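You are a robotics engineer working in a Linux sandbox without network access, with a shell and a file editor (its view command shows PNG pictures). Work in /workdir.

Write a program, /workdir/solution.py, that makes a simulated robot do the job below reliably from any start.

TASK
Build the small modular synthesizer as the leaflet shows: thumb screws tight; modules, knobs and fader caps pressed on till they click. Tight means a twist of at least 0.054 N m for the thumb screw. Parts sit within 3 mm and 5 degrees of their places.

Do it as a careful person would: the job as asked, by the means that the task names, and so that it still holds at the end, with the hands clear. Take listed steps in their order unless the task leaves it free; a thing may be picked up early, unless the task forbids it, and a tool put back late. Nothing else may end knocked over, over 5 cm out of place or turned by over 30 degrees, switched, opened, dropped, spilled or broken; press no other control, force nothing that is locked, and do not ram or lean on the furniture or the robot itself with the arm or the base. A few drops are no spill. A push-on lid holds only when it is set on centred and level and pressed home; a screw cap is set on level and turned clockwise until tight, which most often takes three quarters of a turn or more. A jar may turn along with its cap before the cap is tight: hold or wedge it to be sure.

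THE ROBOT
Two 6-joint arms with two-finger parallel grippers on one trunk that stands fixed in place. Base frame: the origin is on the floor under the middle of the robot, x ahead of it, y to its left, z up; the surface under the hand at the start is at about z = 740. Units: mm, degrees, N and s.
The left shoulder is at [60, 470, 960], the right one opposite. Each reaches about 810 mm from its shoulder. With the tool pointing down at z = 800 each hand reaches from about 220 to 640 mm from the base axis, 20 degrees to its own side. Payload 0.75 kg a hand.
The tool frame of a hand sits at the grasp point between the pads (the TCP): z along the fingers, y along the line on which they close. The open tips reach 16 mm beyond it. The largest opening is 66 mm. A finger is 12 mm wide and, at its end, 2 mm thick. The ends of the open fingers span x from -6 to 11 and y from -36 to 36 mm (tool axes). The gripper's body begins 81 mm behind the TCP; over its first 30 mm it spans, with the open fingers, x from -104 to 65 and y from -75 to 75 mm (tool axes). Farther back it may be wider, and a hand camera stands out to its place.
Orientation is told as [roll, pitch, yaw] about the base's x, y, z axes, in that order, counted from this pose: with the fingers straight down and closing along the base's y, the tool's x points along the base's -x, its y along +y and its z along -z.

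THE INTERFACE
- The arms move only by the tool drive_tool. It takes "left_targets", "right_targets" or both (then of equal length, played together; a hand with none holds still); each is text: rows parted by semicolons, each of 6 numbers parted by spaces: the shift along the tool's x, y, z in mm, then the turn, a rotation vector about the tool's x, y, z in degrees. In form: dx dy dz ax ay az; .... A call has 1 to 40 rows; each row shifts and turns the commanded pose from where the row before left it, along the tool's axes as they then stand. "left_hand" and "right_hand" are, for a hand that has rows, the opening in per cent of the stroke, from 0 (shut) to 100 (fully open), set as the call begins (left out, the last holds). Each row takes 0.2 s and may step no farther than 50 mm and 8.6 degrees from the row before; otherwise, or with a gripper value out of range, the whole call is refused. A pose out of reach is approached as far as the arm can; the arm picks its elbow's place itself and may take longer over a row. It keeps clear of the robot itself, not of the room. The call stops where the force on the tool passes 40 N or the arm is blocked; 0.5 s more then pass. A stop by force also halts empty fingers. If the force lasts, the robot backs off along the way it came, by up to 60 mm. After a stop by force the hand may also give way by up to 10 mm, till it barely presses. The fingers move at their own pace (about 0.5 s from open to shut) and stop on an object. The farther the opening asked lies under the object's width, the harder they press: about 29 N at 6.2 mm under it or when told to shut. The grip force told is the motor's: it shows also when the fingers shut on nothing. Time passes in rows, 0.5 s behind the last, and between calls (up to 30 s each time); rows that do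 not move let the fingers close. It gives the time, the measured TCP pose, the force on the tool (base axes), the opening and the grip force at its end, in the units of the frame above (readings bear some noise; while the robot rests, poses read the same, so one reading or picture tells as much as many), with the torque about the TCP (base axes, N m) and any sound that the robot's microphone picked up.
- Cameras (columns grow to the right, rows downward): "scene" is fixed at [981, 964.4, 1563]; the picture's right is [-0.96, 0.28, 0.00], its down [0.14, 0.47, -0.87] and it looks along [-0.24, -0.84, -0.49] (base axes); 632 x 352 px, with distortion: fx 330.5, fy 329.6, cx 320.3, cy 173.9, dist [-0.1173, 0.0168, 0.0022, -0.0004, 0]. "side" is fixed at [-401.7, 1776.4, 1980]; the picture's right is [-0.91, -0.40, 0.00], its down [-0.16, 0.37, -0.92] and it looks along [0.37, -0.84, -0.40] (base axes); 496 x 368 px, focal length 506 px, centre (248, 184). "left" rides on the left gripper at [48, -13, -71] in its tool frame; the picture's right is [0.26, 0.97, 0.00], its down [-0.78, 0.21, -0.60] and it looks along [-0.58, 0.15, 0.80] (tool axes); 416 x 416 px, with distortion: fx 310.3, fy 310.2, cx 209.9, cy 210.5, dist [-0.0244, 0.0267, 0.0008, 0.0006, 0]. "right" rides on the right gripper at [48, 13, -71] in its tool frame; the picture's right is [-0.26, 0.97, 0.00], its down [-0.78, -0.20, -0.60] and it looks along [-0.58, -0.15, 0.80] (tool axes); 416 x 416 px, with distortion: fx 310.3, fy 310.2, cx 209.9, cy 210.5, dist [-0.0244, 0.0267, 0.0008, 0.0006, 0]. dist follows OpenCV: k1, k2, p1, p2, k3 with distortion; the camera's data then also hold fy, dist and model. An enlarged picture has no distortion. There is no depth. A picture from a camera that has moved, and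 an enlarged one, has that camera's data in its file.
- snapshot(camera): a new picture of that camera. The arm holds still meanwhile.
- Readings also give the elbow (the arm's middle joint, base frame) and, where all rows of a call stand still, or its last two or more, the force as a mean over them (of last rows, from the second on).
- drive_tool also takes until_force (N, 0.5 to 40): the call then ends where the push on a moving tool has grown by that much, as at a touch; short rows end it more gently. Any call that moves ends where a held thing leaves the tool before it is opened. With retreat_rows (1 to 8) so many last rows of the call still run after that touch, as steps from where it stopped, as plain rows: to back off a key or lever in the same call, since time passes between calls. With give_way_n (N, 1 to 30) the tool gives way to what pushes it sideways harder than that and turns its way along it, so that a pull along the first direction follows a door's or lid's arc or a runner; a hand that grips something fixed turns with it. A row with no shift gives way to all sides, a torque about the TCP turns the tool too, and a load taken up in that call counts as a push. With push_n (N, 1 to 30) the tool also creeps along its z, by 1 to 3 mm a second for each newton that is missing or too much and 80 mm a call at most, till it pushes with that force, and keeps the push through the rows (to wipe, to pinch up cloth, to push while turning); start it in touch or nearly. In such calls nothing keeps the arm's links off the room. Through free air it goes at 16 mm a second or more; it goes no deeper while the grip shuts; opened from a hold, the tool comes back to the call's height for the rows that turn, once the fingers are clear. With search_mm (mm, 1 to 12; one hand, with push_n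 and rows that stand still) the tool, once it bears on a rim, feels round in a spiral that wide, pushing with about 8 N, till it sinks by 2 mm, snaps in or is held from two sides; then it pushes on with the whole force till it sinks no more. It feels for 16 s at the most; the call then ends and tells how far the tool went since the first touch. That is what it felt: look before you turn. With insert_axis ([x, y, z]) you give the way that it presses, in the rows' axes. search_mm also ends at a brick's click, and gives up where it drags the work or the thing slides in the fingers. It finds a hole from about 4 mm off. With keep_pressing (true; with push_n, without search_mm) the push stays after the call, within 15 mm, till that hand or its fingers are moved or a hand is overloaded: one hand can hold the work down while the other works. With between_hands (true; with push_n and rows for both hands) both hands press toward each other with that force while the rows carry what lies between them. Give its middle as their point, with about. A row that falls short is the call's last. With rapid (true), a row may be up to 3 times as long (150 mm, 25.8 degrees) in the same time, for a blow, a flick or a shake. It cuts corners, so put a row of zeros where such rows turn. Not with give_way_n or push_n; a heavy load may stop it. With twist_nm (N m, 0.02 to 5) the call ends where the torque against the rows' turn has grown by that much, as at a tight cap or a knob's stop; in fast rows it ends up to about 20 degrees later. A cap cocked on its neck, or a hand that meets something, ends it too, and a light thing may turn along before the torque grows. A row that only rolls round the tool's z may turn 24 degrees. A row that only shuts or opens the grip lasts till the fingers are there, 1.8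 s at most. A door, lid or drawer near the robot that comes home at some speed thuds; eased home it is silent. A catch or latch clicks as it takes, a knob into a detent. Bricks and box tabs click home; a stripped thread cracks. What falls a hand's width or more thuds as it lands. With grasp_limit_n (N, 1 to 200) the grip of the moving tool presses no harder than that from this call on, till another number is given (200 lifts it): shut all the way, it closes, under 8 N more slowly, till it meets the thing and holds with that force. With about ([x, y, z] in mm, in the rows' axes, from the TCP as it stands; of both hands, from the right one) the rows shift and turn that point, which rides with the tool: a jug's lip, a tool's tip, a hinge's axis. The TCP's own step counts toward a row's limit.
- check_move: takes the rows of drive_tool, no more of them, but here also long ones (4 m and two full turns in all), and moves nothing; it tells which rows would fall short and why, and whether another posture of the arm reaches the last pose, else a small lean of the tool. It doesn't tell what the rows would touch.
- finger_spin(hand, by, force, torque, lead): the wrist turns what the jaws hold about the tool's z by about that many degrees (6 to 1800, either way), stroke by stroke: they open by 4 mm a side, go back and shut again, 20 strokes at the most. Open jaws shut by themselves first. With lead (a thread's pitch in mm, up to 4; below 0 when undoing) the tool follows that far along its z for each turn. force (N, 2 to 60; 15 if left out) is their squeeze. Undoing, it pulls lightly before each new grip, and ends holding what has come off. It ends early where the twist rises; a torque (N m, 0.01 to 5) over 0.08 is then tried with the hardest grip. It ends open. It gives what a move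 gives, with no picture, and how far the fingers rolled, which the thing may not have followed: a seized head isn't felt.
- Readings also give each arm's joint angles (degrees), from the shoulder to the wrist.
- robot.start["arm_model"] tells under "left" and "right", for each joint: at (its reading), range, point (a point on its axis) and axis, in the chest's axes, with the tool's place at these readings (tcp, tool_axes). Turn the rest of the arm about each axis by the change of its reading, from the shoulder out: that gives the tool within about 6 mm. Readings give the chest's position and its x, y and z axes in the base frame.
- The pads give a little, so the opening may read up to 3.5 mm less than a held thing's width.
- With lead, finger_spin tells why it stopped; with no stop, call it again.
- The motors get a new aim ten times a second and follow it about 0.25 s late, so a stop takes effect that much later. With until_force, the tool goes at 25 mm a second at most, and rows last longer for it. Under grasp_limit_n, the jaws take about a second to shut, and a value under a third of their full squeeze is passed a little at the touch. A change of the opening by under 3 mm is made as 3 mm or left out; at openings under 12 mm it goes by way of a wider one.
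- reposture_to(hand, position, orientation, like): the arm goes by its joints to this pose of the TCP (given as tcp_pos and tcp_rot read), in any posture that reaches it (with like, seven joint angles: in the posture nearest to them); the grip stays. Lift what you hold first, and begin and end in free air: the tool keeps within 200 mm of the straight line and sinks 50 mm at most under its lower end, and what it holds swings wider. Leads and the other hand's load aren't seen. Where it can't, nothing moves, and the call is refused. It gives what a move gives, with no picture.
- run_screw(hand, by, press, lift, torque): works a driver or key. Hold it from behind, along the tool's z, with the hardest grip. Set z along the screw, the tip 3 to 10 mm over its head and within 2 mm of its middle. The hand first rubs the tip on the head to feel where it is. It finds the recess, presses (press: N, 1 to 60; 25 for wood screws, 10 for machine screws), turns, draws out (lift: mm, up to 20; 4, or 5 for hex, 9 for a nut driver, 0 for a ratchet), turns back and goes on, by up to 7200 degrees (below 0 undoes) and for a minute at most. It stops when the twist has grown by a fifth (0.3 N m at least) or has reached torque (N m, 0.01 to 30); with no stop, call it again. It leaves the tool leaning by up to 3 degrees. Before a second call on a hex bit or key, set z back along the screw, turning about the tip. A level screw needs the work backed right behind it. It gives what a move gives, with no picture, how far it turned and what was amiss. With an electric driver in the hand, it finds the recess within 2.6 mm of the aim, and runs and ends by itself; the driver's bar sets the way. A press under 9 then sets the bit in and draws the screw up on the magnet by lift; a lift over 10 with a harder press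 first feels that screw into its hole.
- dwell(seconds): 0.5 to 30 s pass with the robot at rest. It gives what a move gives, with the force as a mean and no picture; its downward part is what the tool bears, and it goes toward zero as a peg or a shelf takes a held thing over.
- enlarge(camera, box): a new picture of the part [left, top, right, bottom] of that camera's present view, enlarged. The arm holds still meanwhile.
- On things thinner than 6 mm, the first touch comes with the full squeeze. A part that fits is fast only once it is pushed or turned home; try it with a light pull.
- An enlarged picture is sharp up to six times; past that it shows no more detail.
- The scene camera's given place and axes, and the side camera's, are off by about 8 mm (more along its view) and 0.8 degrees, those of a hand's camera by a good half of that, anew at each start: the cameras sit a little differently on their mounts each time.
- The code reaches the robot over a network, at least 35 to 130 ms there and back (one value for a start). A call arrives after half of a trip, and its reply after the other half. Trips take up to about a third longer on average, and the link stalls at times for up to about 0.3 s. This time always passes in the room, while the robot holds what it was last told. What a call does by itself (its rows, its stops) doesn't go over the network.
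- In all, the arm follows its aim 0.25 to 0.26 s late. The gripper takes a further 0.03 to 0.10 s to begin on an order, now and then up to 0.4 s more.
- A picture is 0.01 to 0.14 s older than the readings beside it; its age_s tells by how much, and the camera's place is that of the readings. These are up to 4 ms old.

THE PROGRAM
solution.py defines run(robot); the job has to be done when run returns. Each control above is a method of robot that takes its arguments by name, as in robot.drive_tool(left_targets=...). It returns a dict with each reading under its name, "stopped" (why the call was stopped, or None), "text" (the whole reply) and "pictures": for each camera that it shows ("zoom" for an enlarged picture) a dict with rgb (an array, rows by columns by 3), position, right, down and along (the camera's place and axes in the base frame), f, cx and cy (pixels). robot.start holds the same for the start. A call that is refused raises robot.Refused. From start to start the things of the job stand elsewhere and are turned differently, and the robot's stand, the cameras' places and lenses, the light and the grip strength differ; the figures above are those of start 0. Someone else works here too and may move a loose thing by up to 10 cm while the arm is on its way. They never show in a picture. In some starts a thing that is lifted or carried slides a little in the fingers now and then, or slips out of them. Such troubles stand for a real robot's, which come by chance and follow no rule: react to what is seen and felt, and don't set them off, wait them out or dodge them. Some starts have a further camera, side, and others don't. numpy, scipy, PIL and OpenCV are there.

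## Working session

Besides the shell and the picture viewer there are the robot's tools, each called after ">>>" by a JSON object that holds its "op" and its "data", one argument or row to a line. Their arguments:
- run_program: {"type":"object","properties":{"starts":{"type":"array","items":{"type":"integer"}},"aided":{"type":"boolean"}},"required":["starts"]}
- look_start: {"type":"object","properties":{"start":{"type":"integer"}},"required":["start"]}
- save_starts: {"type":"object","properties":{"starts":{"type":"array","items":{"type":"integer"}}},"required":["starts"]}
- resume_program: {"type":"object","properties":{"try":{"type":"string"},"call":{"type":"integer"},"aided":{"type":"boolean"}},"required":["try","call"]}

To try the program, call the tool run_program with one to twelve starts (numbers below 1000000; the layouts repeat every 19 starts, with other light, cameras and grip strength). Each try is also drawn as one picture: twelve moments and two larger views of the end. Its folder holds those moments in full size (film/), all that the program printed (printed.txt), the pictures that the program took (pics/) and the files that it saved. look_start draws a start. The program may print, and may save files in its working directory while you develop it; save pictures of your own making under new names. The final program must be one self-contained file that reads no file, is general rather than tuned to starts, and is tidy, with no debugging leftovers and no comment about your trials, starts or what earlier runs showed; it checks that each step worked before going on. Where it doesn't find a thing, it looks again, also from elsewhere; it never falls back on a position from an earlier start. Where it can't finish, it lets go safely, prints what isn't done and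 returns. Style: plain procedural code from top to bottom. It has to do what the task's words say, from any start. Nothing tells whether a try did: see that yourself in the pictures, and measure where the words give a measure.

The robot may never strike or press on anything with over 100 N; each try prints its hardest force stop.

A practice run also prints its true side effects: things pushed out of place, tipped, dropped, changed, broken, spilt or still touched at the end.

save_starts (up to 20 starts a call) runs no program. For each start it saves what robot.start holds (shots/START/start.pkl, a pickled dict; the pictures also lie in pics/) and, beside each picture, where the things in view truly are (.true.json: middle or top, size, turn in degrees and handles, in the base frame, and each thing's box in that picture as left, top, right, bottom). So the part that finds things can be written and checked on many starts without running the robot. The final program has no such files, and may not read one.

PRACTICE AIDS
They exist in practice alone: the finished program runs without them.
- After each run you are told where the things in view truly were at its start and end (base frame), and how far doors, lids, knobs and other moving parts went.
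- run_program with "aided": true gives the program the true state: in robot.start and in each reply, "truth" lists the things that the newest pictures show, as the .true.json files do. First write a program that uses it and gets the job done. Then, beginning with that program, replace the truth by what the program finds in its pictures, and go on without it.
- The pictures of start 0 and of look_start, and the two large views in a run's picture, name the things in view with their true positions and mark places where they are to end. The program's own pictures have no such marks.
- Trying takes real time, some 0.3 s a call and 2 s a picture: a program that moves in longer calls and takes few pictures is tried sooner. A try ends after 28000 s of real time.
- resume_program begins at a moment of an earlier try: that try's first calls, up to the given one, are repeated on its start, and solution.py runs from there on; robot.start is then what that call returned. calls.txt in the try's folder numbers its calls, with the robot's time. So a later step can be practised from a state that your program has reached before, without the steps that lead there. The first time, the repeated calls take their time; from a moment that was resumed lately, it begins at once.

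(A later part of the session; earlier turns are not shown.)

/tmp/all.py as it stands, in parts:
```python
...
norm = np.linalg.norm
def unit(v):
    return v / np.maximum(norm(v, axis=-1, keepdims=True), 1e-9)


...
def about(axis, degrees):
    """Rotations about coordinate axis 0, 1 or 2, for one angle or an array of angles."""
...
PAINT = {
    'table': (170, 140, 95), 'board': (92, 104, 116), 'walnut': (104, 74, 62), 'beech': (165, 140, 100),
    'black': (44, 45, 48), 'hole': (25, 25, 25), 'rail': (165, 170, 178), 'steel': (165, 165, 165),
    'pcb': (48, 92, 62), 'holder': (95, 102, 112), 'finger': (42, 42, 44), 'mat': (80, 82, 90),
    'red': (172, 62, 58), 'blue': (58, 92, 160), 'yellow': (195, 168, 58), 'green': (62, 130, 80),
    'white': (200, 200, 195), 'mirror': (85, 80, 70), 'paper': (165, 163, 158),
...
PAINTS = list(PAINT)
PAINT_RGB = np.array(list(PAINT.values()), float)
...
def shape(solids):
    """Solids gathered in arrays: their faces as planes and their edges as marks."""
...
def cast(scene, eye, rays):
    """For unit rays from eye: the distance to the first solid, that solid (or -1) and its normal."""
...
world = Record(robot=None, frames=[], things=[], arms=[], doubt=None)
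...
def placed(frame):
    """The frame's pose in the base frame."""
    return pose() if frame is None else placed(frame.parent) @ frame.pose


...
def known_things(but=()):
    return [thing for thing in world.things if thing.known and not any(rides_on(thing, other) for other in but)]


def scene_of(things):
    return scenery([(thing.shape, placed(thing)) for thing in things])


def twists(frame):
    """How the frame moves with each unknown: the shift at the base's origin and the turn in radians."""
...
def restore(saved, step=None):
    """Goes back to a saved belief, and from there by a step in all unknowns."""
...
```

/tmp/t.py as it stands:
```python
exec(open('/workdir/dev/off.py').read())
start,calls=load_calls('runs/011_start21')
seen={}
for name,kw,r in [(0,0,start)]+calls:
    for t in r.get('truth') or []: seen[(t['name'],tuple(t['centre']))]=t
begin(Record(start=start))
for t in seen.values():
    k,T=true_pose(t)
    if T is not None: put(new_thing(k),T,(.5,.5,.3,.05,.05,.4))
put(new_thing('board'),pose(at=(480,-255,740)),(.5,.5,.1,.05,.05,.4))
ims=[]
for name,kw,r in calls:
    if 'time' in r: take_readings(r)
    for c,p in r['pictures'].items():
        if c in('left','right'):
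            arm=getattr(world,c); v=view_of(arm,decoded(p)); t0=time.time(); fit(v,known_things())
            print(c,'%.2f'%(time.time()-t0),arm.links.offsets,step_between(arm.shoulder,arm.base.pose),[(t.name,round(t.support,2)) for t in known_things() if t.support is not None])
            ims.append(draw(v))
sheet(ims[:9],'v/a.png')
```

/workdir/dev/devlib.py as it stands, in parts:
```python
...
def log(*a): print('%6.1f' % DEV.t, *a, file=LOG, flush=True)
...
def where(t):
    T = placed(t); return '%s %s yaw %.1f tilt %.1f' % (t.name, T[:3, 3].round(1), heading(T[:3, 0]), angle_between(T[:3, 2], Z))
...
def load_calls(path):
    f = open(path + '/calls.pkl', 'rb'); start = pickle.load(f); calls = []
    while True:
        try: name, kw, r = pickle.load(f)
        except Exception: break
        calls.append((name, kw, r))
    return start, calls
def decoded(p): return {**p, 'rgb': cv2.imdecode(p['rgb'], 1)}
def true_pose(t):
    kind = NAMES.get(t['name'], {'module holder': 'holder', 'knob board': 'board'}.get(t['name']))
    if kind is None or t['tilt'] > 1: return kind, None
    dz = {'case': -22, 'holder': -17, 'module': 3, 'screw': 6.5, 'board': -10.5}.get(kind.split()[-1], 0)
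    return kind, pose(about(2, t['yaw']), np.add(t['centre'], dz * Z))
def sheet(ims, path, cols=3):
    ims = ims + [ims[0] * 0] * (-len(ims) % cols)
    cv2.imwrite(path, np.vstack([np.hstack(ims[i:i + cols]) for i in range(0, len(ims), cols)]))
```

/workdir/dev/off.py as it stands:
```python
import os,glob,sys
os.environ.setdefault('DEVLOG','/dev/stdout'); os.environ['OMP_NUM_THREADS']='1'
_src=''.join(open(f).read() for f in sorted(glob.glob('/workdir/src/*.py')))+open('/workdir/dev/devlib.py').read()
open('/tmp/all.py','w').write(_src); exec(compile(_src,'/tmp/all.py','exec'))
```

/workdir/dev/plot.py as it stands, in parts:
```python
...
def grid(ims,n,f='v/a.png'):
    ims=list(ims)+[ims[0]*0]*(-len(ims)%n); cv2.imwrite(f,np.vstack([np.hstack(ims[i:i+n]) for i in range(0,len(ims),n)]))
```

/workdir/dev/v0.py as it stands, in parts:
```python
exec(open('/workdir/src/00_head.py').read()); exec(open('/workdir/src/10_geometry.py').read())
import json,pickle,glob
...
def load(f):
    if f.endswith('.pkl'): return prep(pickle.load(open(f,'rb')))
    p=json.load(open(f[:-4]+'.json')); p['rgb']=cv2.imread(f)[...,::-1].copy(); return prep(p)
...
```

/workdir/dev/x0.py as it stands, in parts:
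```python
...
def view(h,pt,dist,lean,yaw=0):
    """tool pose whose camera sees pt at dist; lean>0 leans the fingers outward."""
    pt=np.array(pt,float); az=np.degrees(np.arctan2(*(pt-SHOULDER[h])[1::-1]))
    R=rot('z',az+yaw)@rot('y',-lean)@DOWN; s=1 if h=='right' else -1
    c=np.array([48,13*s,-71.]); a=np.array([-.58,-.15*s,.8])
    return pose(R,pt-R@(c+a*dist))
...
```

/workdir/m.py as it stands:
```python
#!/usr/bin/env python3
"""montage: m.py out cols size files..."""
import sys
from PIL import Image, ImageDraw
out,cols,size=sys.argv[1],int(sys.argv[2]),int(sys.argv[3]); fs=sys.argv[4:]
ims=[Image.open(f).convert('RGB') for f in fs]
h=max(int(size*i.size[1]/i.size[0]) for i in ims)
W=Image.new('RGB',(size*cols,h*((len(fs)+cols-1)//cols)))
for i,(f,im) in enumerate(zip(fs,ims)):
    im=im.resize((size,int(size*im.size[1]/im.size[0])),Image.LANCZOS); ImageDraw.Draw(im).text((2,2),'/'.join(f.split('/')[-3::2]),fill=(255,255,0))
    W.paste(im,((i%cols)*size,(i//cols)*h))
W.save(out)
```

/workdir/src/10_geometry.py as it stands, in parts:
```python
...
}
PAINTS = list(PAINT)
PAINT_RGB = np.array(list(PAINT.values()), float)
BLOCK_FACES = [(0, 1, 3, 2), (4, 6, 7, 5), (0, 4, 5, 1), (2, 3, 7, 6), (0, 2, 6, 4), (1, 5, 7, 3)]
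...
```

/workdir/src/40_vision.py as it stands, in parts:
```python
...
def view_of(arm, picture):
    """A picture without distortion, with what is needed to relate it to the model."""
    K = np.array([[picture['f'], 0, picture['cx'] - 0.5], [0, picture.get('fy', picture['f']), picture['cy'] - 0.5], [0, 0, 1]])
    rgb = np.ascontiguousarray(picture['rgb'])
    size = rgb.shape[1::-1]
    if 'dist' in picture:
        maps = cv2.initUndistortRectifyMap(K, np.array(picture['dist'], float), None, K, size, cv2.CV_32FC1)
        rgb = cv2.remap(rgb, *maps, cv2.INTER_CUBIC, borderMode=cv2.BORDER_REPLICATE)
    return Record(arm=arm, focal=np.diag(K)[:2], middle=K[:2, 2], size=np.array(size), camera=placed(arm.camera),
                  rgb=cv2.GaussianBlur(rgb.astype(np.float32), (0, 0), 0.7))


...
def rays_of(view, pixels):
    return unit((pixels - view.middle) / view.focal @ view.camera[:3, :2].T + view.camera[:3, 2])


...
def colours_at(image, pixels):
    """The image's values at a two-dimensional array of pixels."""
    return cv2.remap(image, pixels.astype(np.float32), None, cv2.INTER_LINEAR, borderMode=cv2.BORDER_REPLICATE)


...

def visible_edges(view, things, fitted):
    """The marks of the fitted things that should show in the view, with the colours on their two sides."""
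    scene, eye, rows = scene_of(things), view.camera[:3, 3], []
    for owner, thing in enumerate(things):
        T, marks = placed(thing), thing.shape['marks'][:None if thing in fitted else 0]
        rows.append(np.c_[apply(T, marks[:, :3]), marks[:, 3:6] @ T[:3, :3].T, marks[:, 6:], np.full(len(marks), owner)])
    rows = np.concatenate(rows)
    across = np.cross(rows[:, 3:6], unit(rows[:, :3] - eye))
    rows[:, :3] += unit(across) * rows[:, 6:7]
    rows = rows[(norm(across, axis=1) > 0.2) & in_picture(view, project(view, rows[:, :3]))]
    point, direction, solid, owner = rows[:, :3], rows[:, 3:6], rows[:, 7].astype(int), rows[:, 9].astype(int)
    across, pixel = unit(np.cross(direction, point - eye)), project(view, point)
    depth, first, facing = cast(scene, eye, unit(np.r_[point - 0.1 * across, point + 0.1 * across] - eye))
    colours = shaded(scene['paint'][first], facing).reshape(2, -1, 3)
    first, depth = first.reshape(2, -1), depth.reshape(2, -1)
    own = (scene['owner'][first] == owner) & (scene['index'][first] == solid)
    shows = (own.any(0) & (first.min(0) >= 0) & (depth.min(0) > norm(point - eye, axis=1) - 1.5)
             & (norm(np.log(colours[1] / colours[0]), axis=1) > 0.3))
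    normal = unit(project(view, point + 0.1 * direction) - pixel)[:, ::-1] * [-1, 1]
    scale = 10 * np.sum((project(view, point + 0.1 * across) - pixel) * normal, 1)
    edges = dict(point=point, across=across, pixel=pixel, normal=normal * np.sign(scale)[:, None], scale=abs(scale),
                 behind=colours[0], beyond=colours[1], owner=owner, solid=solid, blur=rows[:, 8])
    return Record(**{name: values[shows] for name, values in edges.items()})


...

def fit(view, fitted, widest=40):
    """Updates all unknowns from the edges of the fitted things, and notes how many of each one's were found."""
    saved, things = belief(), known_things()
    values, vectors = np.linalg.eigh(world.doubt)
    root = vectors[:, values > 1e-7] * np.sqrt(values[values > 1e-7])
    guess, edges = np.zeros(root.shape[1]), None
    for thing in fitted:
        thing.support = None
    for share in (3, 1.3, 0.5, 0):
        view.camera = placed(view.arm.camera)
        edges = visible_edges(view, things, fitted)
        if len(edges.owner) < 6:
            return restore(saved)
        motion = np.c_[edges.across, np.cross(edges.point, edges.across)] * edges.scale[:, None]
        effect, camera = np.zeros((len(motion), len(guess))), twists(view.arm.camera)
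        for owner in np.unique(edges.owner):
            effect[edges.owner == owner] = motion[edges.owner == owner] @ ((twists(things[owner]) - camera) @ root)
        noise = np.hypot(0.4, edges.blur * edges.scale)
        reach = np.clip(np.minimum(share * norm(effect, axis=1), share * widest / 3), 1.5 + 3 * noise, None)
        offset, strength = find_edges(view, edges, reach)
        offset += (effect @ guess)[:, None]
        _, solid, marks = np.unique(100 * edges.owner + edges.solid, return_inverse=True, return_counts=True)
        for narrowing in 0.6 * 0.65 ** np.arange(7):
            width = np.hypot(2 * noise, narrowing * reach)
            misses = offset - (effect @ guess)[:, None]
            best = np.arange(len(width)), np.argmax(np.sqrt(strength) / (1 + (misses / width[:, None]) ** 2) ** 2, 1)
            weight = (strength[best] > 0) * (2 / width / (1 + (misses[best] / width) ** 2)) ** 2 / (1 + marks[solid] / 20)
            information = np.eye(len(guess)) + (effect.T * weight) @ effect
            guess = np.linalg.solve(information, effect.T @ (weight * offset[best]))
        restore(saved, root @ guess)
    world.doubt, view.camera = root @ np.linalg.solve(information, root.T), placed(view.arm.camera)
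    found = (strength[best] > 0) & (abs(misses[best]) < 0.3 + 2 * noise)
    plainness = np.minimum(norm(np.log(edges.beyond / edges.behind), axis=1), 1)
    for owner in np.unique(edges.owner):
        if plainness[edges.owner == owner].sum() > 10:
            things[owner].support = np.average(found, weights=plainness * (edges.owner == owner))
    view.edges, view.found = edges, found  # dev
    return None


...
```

View /workdir/v/a.png

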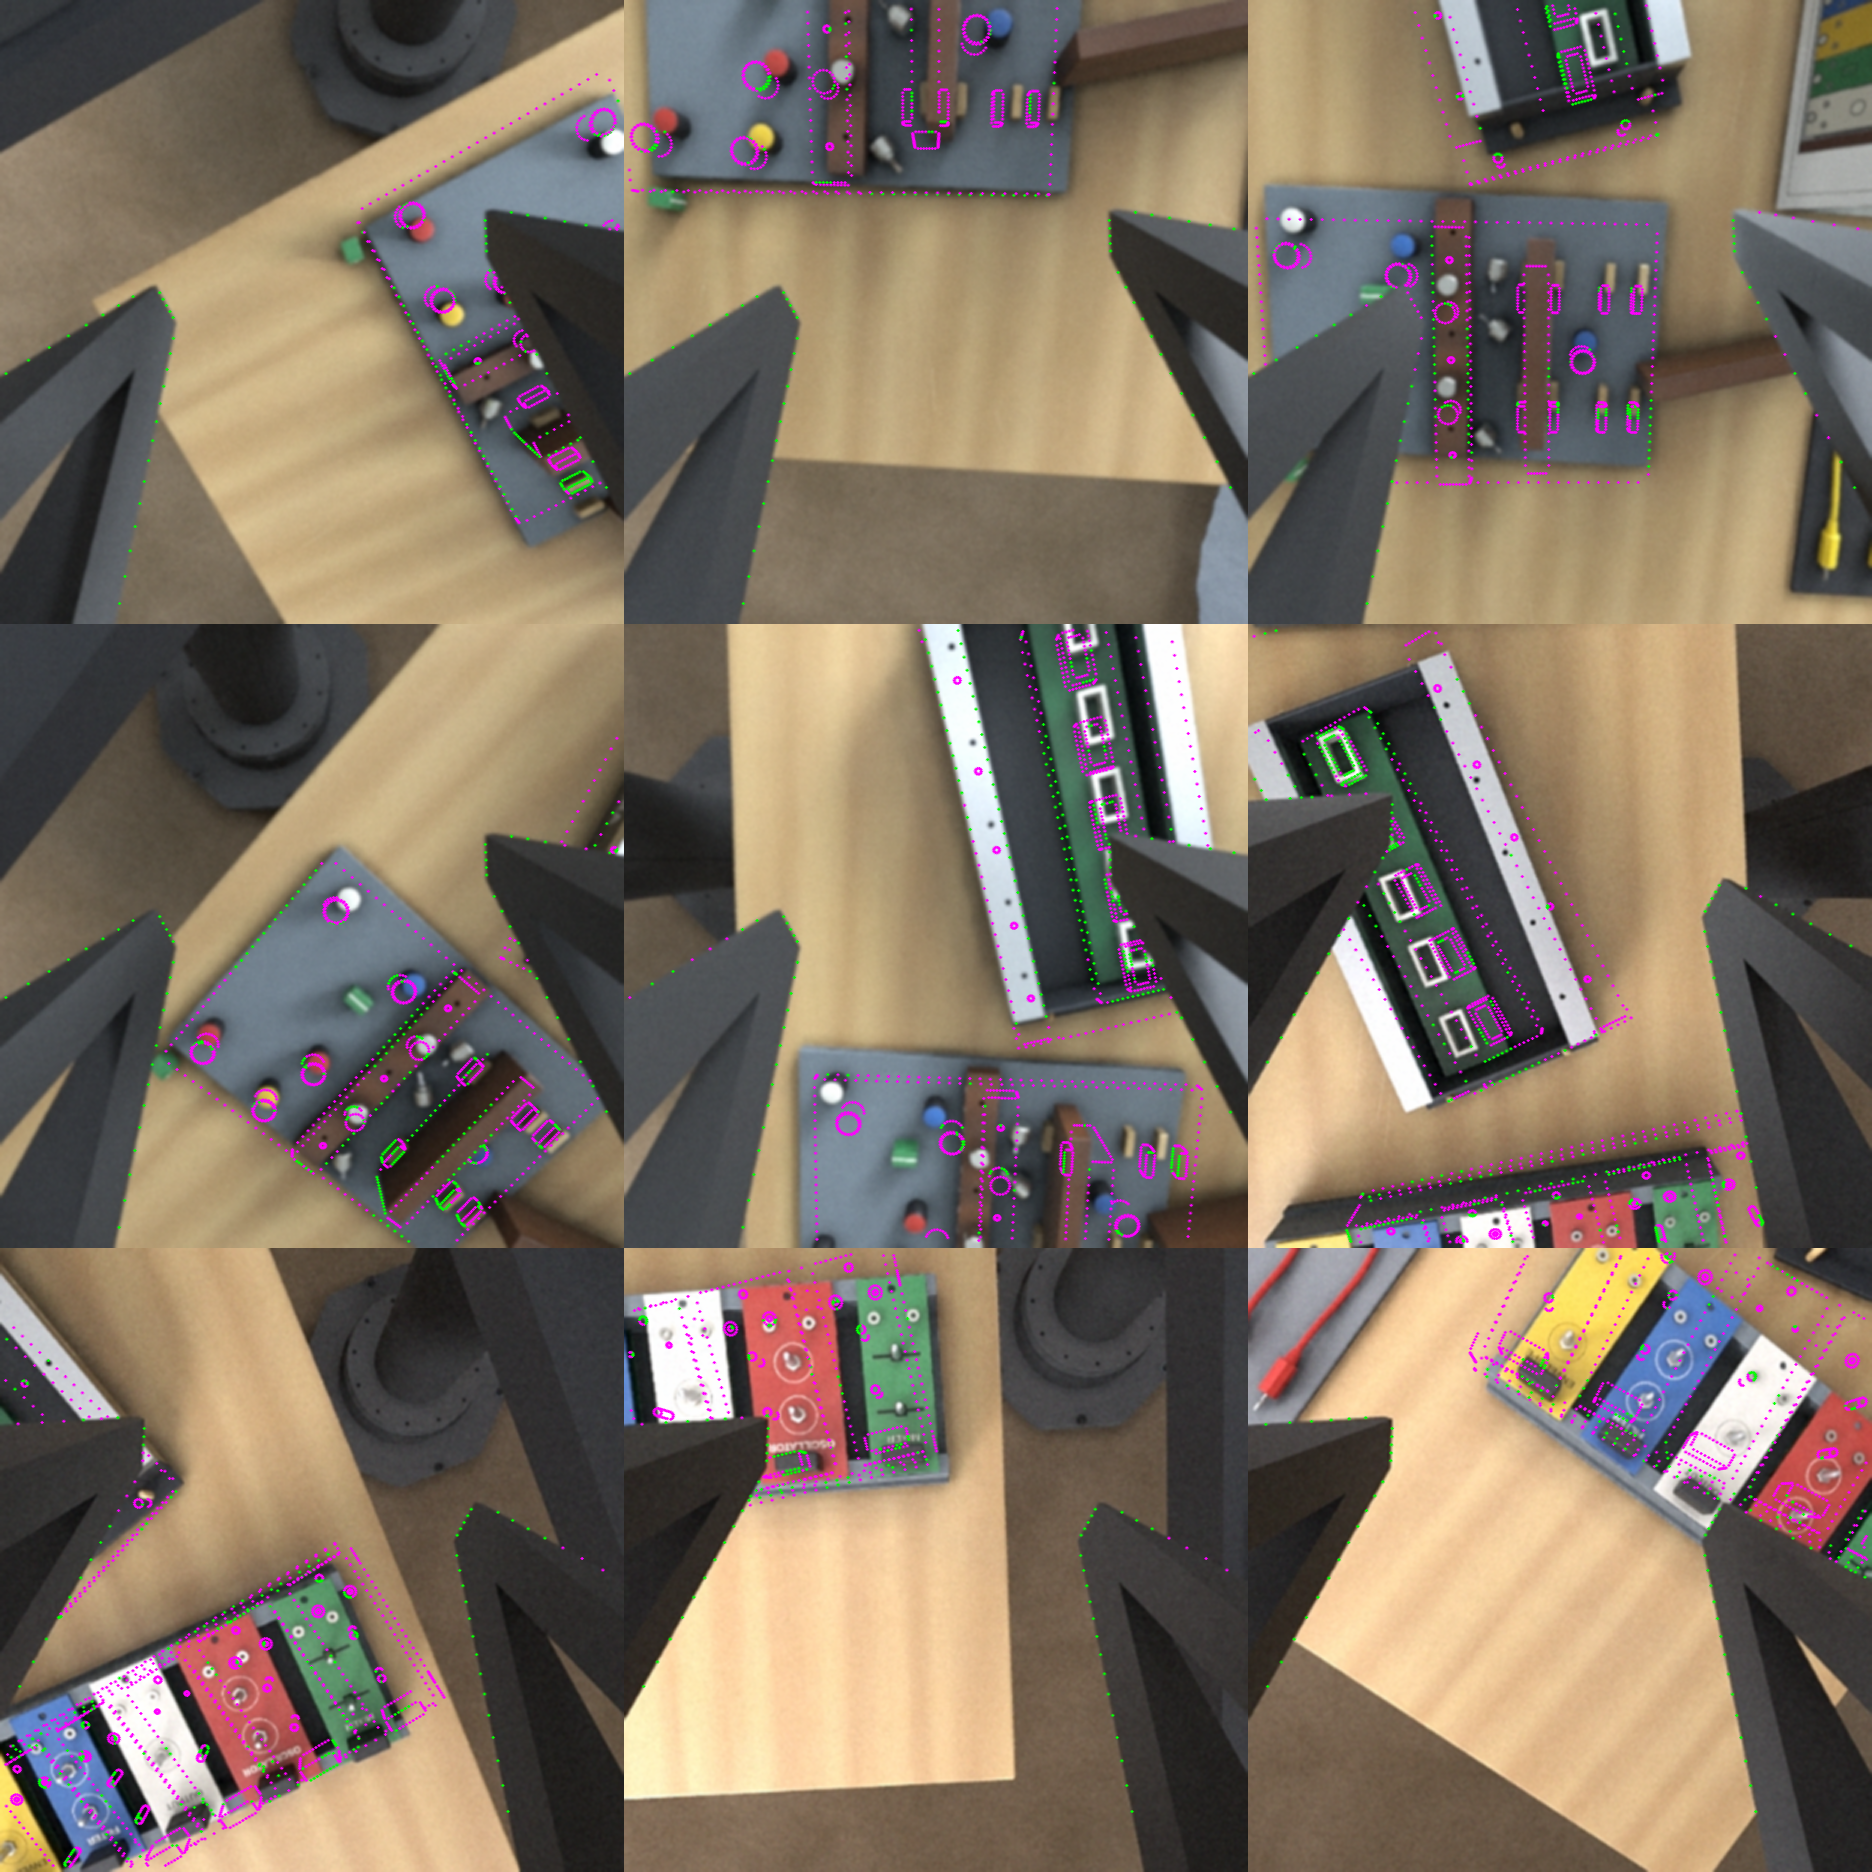

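```bash
cd /workdir && python3 - <<'EOF'
p='src/40_vision.py'; s=open(p).read()
s=s.replace('''    return Record(arm=arm, focal=np.diag(K)[:2], middle=K[:2, 2], size=np.array(size), camera=placed(arm.camera),
''','''    return Record(frame=arm.camera, camera=placed(arm.camera), focal=np.diag(K)[:2], middle=K[:2, 2], size=np.array(size),
''')
s=s.replace('''def visible_edges(''','''def grid(xs, ys):
    return np.stack(np.meshgrid(xs, ys), -1)


def rendered(view, scene, pixels):
    """The distance, solid and normal that a scene has at each pixel."""
    rays = rays_of(view, pixels.reshape(-1, 2))
    parts = [cast(scene, view.camera[:3, 3], rays[k:k + 4000]) for k in range(0, len(rays), 4000)]
    return [np.concatenate(part).reshape(pixels.shape[:-1] + part[0].shape[1:]) for part in zip(*parts)]


def likeness(view):
    """For each paint and pixel, from 0 to 1, how well the paint explains the colour under the picture's light."""
    scene, seen = scene_of(known_things()), np.log(view.rgb + 12)
    pixels = grid(np.arange(4, view.size[0], 8), np.arange(4, view.size[1], 8))
    _, first, facing = rendered(view, scene, pixels)
    paint = scene['paint'][first]
    lit = (first >= 0) & (facing[..., 2] > 0.8) & (PAINT_RGB[paint].max(-1) > 100)
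    tints, tint = (colours_at(seen, pixels) - np.log(PAINT_RGB[paint] + 12))[lit], np.zeros(3)
    for width in (0.2, 0.15, 0.1, 0.07, 0.07):
        gaps = tints - tint
        weights = np.exp(-np.sum((gaps - 0.7 * gaps.mean(1, keepdims=True)) ** 2, 1) / (2 * width ** 2))
        tint = weights @ tints / (weights.sum() + 1)
    view.tint = tint  # dev
    maps = []
    for name, rgb in PAINT.items():
        expected = np.minimum(np.log(np.add(rgb, 12)) + tint, np.log(267))
        gaps = seen - expected.astype(np.float32)
        light = gaps.mean(-1)
        hue = expected - expected.mean() - tint + tint.mean()
        along = (gaps - light[..., None]) @ unit(hue)
        across = np.sum((gaps - light[..., None]) ** 2, -1) - along ** 2
        low, high = SHADES.get(name, (-0.6, 0.2))
        misfit = across / 0.09 ** 2 + (along / (0.09 + 0.2 * norm(hue))) ** 2 + ((light - np.clip(light, low, high)) / 0.15) ** 2
        maps.append(1 / (1 + misfit / 2))
    return np.array(maps, np.float32)


def looked_up(maps, paint, pixels, outside=0.0):
    """The mean of the paints' maps over a set of pixels, for each set in a stack."""
    column, row = np.moveaxis(np.rint(pixels).astype(int), -1, 0)
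    inside = (column >= 0) & (column < maps.shape[2]) & (row >= 0) & (row < maps.shape[1])
    return np.mean(np.where(inside, maps[paint, row * inside, column * inside], outside), -1)


def picture_shift(view):
    """The turn and shift that lay the model's picture on the real one, as a function of pixels."""
    things, maps = known_things(), likeness(view)
    scene, pixels = scene_of(things), grid(np.arange(0, view.size[0], 7), np.arange(0, view.size[1], 7))
    _, first, _ = rendered(view, scene, pixels)
    fingers = cv2.resize(np.uint8(scene['paint'][first] == PAINTS.index('finger')), tuple(view.size)) > 0
    maps[:, fingers] = 0.6
    scene = scene_of(known_things([view.frame.parent]))
    paint = scene['paint'][np.maximum(rendered(view, scene, pixels)[1], 0)]
    telling = cv2.dilate(np.uint8(paint != PAINTS.index('table')), np.ones((7, 7))) > 0
    best = np.zeros(3)

    def moved(points, moves):
        return (points - view.middle) @ about(2, moves[..., 2] / 5)[..., :2, :2] + view.middle + moves[..., None, :2]

    for stride in (9, 3, 1) if telling.any() else ():
        moves = best + stride * np.array(list(itertools.product(range(-6, 7), range(-6, 7), range(-4, 5))))
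        best = moves[np.argmax(looked_up(maps, paint[telling], moved(pixels[telling], moves), 0.6) - 1e-4 * norm(moves, axis=1))]
    return lambda points: moved(points, best) - points


def visible_edges(''')
s=s.replace('''def fit(view, fitted, widest=40):''','''def fit(view, fitted, widest=40, shift=None):''')
s=s.replace('''    for share in (3, 1.3, 0.5, 0):
        view.camera = placed(view.arm.camera)
''','''    for share in (3, 3, 3, 1.3, 0.5, 0) if shift else (3, 1.3, 0.5, 0):
        view.camera = placed(view.frame) if view.frame else view.camera
''')
s=s.replace("twists(view.arm.camera)","twists(view.frame)")
s=s.replace('''        noise = np.hypot(0.4,''','''        if shift:
            offset = np.sum(shift(edges.pixel) * edges.normal, 1) * [things[k].family != 'finger' for k in edges.owner]
            guess, shift = np.linalg.solve(100 * np.eye(len(guess)) + effect.T @ effect, effect.T @ offset), None
            restore(saved, root @ guess)
            continue
        noise = np.hypot(0.4,''')
s=s.replace('''    world.doubt, view.camera = root @ np.linalg.solve(information, root.T), placed(view.arm.camera)
''','''    world.doubt = root @ np.linalg.solve(information, root.T)
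    view.camera = placed(view.frame) if view.frame else view.camera
''')
open(p,'w').write(s)
EOF
sed -i 's/fit(v,known_things())/fit(v,known_things(),10,picture_shift(v))/' /tmp/t.py; python3 /tmp/t.py | sed 's/np.float64//g'
```

```text
Traceback (most recent call last):
  File "/tmp/t.py", line 16, in <module>
    arm=getattr(world,c); v=view_of(arm,decoded(p)); t0=time.time(); fit(v,known_things(),10,picture_shift(v))
                                                                                             ~~~~~~~~~~~~~^^^
  File "/tmp/all.py", line 497, in picture_shift
    things, maps = known_things(), likeness(view)
                                   ~~~~~~~~^^^^^^
  File "/tmp/all.py", line 482, in likeness
    low, high = SHADES.get(name, (-0.6, 0.2))
                ^^^^^^
NameError: name 'SHADES' is not defined. Did you mean: 'SHAPES'?
```

```bash
cd /workdir && python3 - <<'EOF'
p='src/10_geometry.py'; s=open(p).read()
s=s.replace('''PAINTS = list(PAINT)
''','''SHADES = {'black': (-1.2, 0.3), 'hole': (-1.2, 0.5), 'finger': (-0.8, 1.0), 'mirror': (-1, 0.5), 'steel': (-1, 0.4),
          'rail': (-0.4, 0.5), 'white': (-0.35, 0.3), 'walnut': (-0.9, 0.15), 'holder': (-0.9, 0.2)}
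PAINTS = list(PAINT)
''')
open(p,'w').write(s)
EOF
python3 /tmp/t.py | sed 's/np.float64//g'
```

```text
right 0.46 [-0.32  0.37 -0.09  1.49  2.21 -1.44] [ 5.32 -1.8   0.78  0.08  0.07  0.  ] [('finger -1', (1.0)), ('finger 1', (0.92)), ('cheek', (0.92)), ('screw', (0.67)), ('red knob', (0.77)), ('red knob', (0.95)), ('yellow knob', (0.75)), ('white knob', (0.85)), ('board', (0.8))]
right 0.39 [-0.67  0.14  0.13  1.63  2.47 -1.87] [ 7.52 -1.51  0.12 -0.01  0.01 -0.  ] [('finger -1', (1.0)), ('finger 1', (1.0)), ('cheek', (0.56)), ('screw', (0.81)), ('red knob', (0.98)), ('red knob', (0.89)), ('blue knob', (0.71)), ('yellow knob', (0.77)), ('board', (0.75))]
right 0.58 [-0.58 -0.01  0.14  1.43  2.62 -1.68] [ 8.1  -0.94 -0.46  0.12  0.    0.  ] [('finger -1', (0.67)), ('finger 1', (0.57)), ('case', (0.83)), ('cheek', (0.32)), ('screw', (0.87)), ('screw', (0.81)), ('blue knob', (0.71)), ('white knob', (0.77)), ('blue knob', (0.75)), ('board', (0.77))]
right 0.49 [-0.52 -0.04  0.25  1.44  2.54 -1.65] [ 8.39 -1.42 -0.12  0.13  0.01 -0.  ] [('finger -1', (1.0)), ('finger 1', (0.98)), ('case', (1.0)), ('cheek', (0.9)), ('screw', (0.8)), ('screw', (0.8)), ('red knob', (0.89)), ('red knob', (0.75)), ('blue knob', (0.53)), ('yellow knob', (0.77)), ('white knob', (0.67)), ('blue knob', (0.75)), ('board', (0.92))]
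right 0.64 [-0.44 -0.3   0.29  1.31  2.51 -1.56] [ 8.64 -1.66 -0.46  0.28  0.23 -0.  ] [('finger -1', (0.85)), ('finger 1', (0.86)), ('case', (0.87)), ('cheek', (0.83)), ('screw', (0.79)), ('screw', (0.69)), ('red knob', (0.79)), ('blue knob', (0.73)), ('white knob', (0.75)), ('blue knob', (0.75)), ('board', (0.9))]
left 0.58 [ 1.58 -0.19  0.07 -4.77 -0.41 -4.83] [ 1.77  5.71 -0.22 -0.19  0.11  0.  ] [('finger -1', (0.61)), ('finger 1', (0.0)), ('case', (0.85)), ('red module', (0.97)), ('blue module', (0.93)), ('yellow module', (1.0)), ('green module', (0.93)), ('white module', (1.0)), ('holder', (0.74))]
left 0.54 [ 1.65 -0.61  0.13 -5.39 -0.25 -4.53] [ 2.26  6.96 -1.73 -0.2   0.08 -0.  ] [('finger -1', (0.49)), ('finger 1', (0.22)), ('case', (0.56)), ('red module', (0.8)), ('blue module', (0.82)), ('yellow module', (0.51)), ('green module', (0.78)), ('white module', (0.98)), ('holder', (0.51))]
left 0.39 [ 1.72 -0.72  0.12 -5.41 -0.28 -4.46] [ 1.65  6.77 -1.88 -0.13  0.15  0.  ] [('finger -1', (0.57)), ('finger 1', (0.15)), ('red module', (0.78)), ('blue module', (0.78)), ('green module', (0.75)), ('white module', (0.85)), ('holder', (0.53))]
left 0.50 [ 1.87 -0.56 -0.   -5.43 -0.24 -4.28] [ 0.2   6.06 -1.74 -0.31  0.29  0.  ] [('finger -1', (0.57)), ('finger 1', (0.16)), ('case', (0.88)), ('red module', (0.77)), ('blue module', (0.78)), ('yellow module', (0.92)), ('green module', (0.74)), ('white module', (0.88)), ('holder', (0.5))]
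left 0.67 [ 1.92 -0.59 -0.08 -5.5  -0.1  -4.3 ] [-0.05  6.1  -2.57 -0.3   0.32  0.  ] [('finger -1', (0.57)), ('finger 1', (0.15)), ('case', (0.78)), ('red module', (0.85)), ('blue module', (0.81)), ('yellow module', (0.95)), ('green module', (0.92)), ('white module', (0.93)), ('holder', (0.92))]
```

View /workdir/v/a.png

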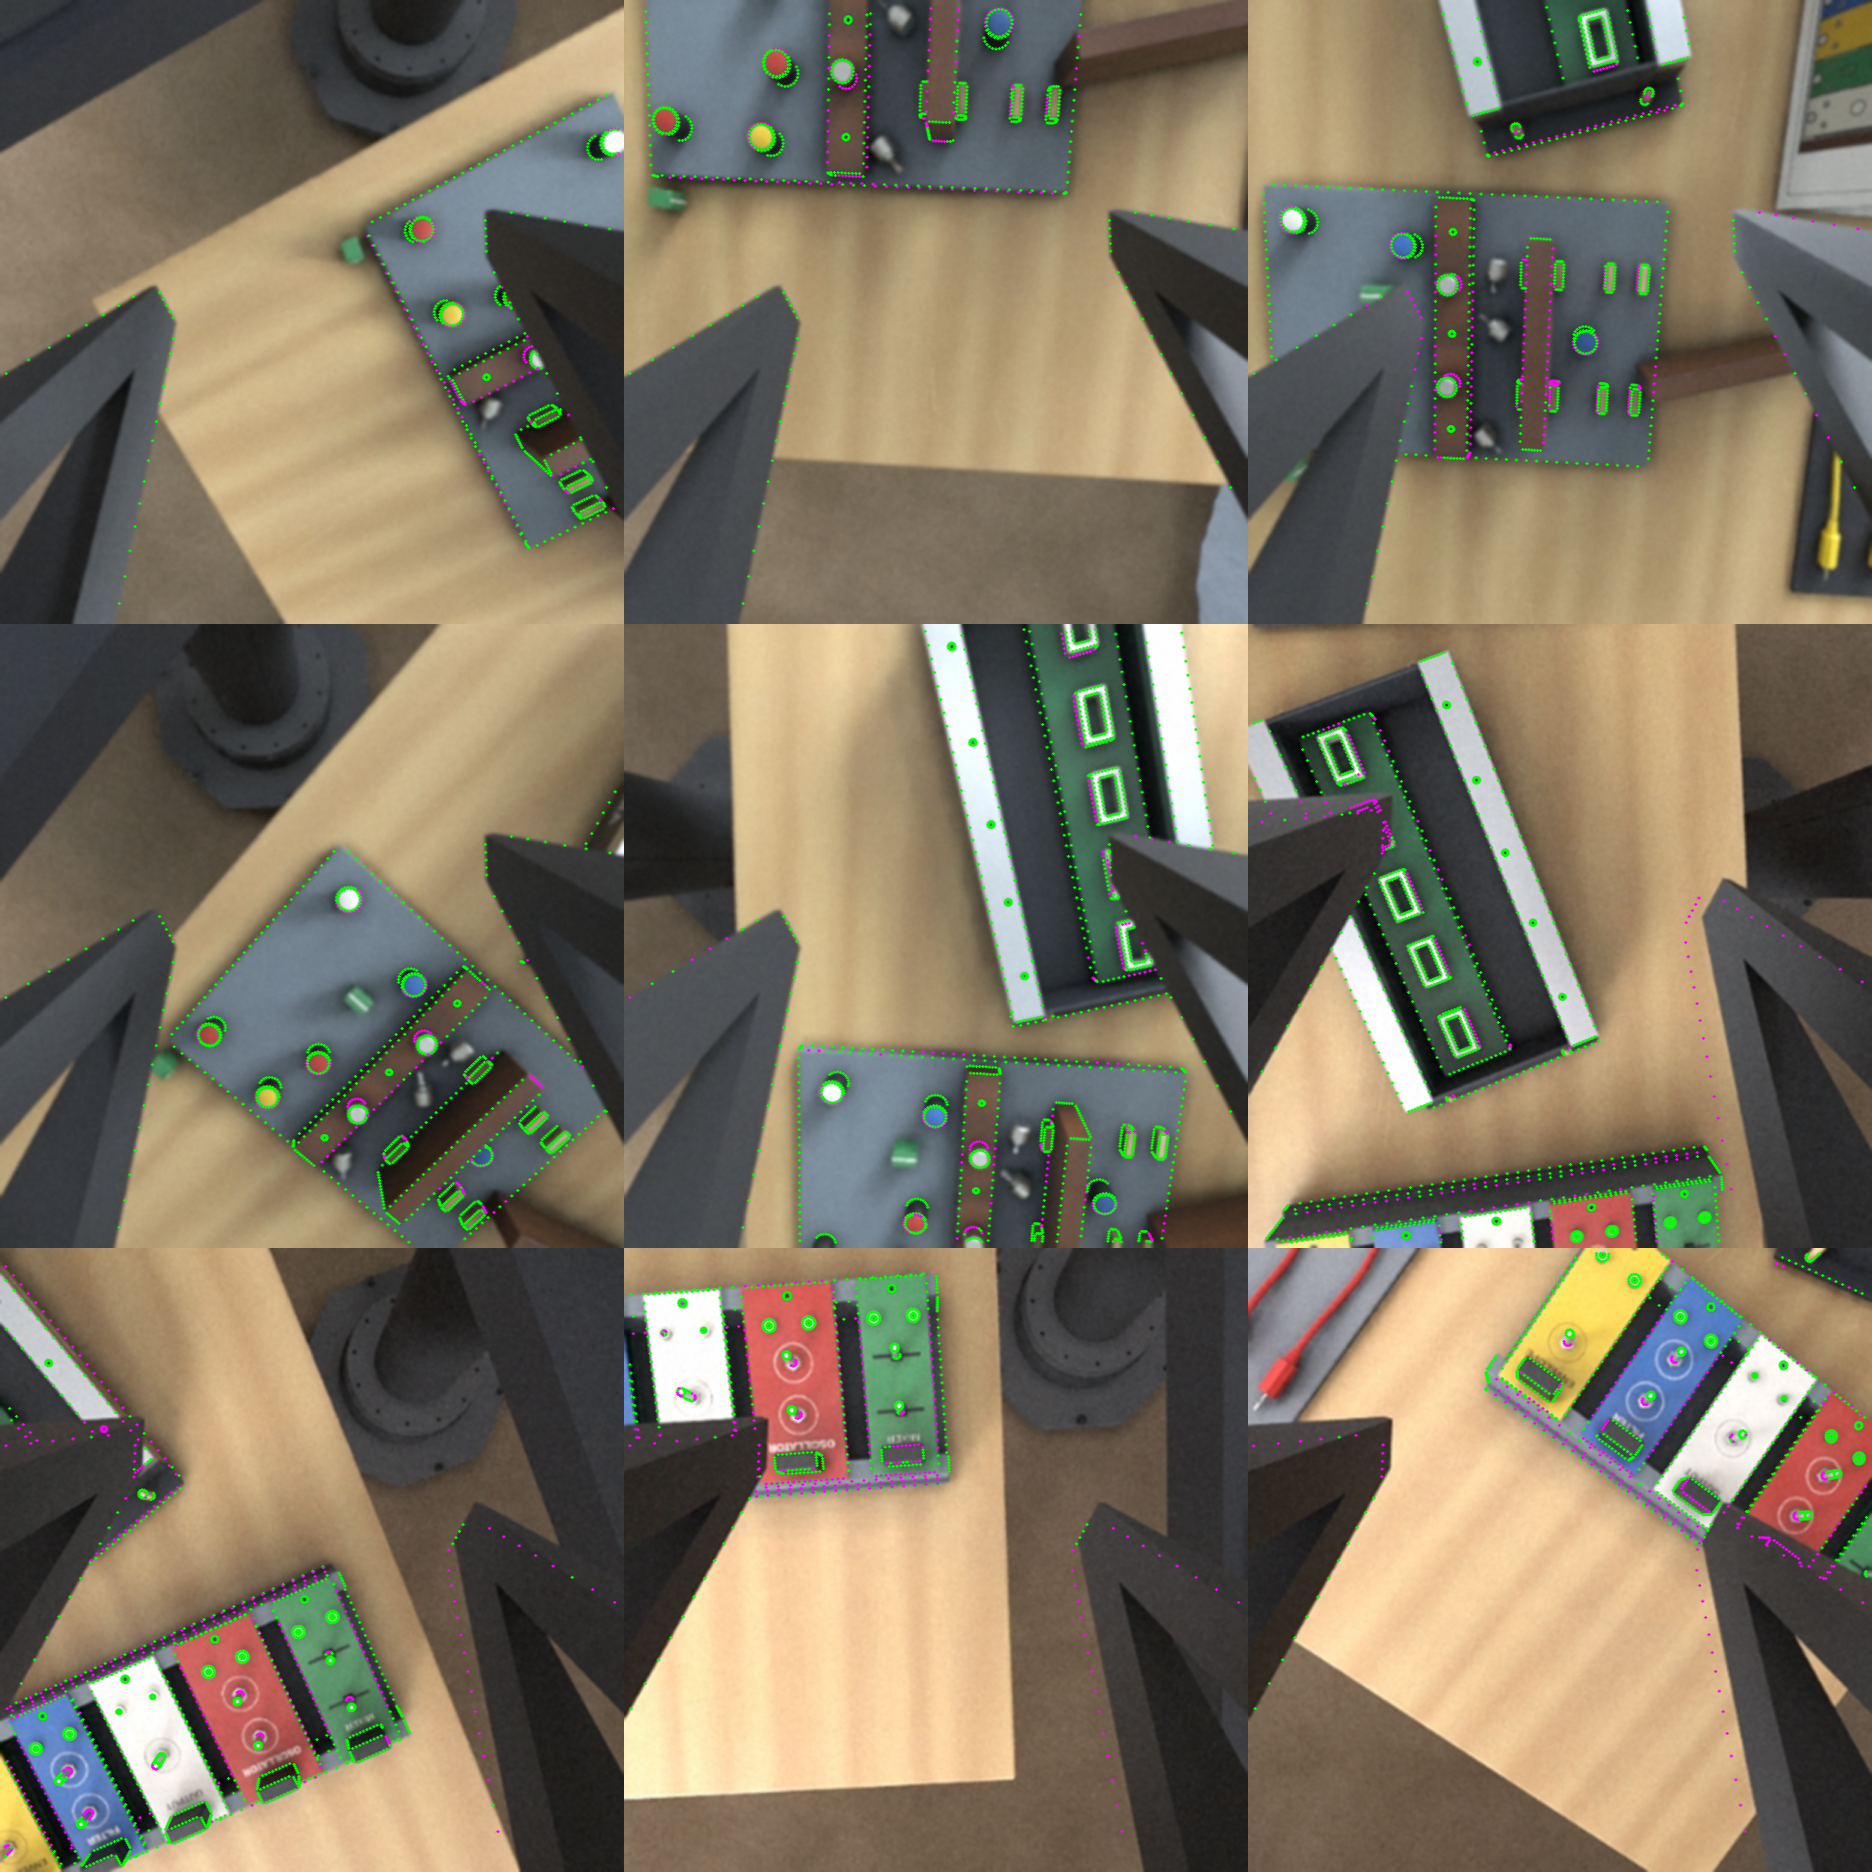

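```bash
cd /workdir
python3 - <<'EOF'
import json,glob
for s in (0,2,7,12):
    seen=set()
    for f in glob.glob(f'/workdir/shots/{s}/pics/*.true.json'):
        for t in json.load(open(f))['things']:
            if t['name'] not in seen and not any(w in t['name'] for w in ('module','screw','topped','cheek','case')): print(s,t)
            seen.add(t['name'])
EOF
python3 m.py v/a.png 2 800 shots/2/pics/000_scene.png shots/7/pics/000_scene.png runs/004_start7/pics/002_right.png runs/004_start7/pics/004_left.png; cat runs/004_start7/pics/002_right.json; head -20 runs/004_start7/calls.txt
```

```text
0 {'name': 'knob board', 'centre': [380.0, -255.0, 750.0], 'size': [200.0, 290.0, 21.0], 'yaw': -90.0, 'tilt': 0, 'foot_top_z': [740.0, 761.0], 'box': [233, 220, 303, 250]}
12 {'name': 'green fader cap', 'centre': [475.0, -373.0, 749.0], 'size': [12.0, 18.0, 16.0], 'yaw': -84.0, 'tilt': 90, 'foot_top_z': [740.0, 758.0]}
12 {'name': 'knob board', 'centre': [380.0, -255.0, 750.0], 'size': [200.0, 290.0, 21.0], 'yaw': -90.0, 'tilt': 0, 'foot_top_z': [740.0, 761.0], 'box': [248, 224, 310, 252]}
12 {'name': 'yellow plug', 'centre': [671.0, -416.0, 751.0], 'size': [12.0, 12.0, 50.0], 'yaw': 0.0, 'tilt': 90, 'foot_top_z': [743.0, 759.0]}
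12 {'name': 'yellow patch lead', 'centre': [691.0, -310.0, 748.0], 'corners': [[671.0, -393.0, 751.0], [711.0, -393.0, 751.0], [702.0, -240.0, 747.0], [674.0, -239.0, 747.0]], 'top_z': 751.0}
12 {'name': 'black cable mat', 'centre': [730.0, -335.0, 742.0], 'size': [250.0, 160.0, 5.0], 'yaw': -90.0, 'tilt': 0, 'foot_top_z': [740.0, 745.0], 'box': [230, 205, 271, 226]}
12 {'name': 'synthesizer leaflet', 'centre': [724.0, 28.0, 873.0], 'size': [420.0, 193.0, 265.0], 'yaw': -87.0, 'tilt': 0, 'foot_top_z': [740.0, 1005.0], 'box': [145, 172, 236, 257]}
{"position": [361.0, -293.6, 1173.3], "right": [-0.0166, 0.9947, -0.101], "down": [0.9766, 0.0378, 0.2117], "along": [0.2144, -0.0952, -0.9721], "f": 310.3, "cx": 209.9, "cy": 210.5, "fy": 310.2, "dist": [-0.0244, 0.0267, 0.0008, 0.0006, 0], "model": "radial", "age_s": 0.026}1 1.4 s drive_tool
2 1.4 s snapshot
3 3.0 s drive_tool
4 3.0 s snapshot
5 4.6 s drive_tool
6 4.6 s snapshot
```

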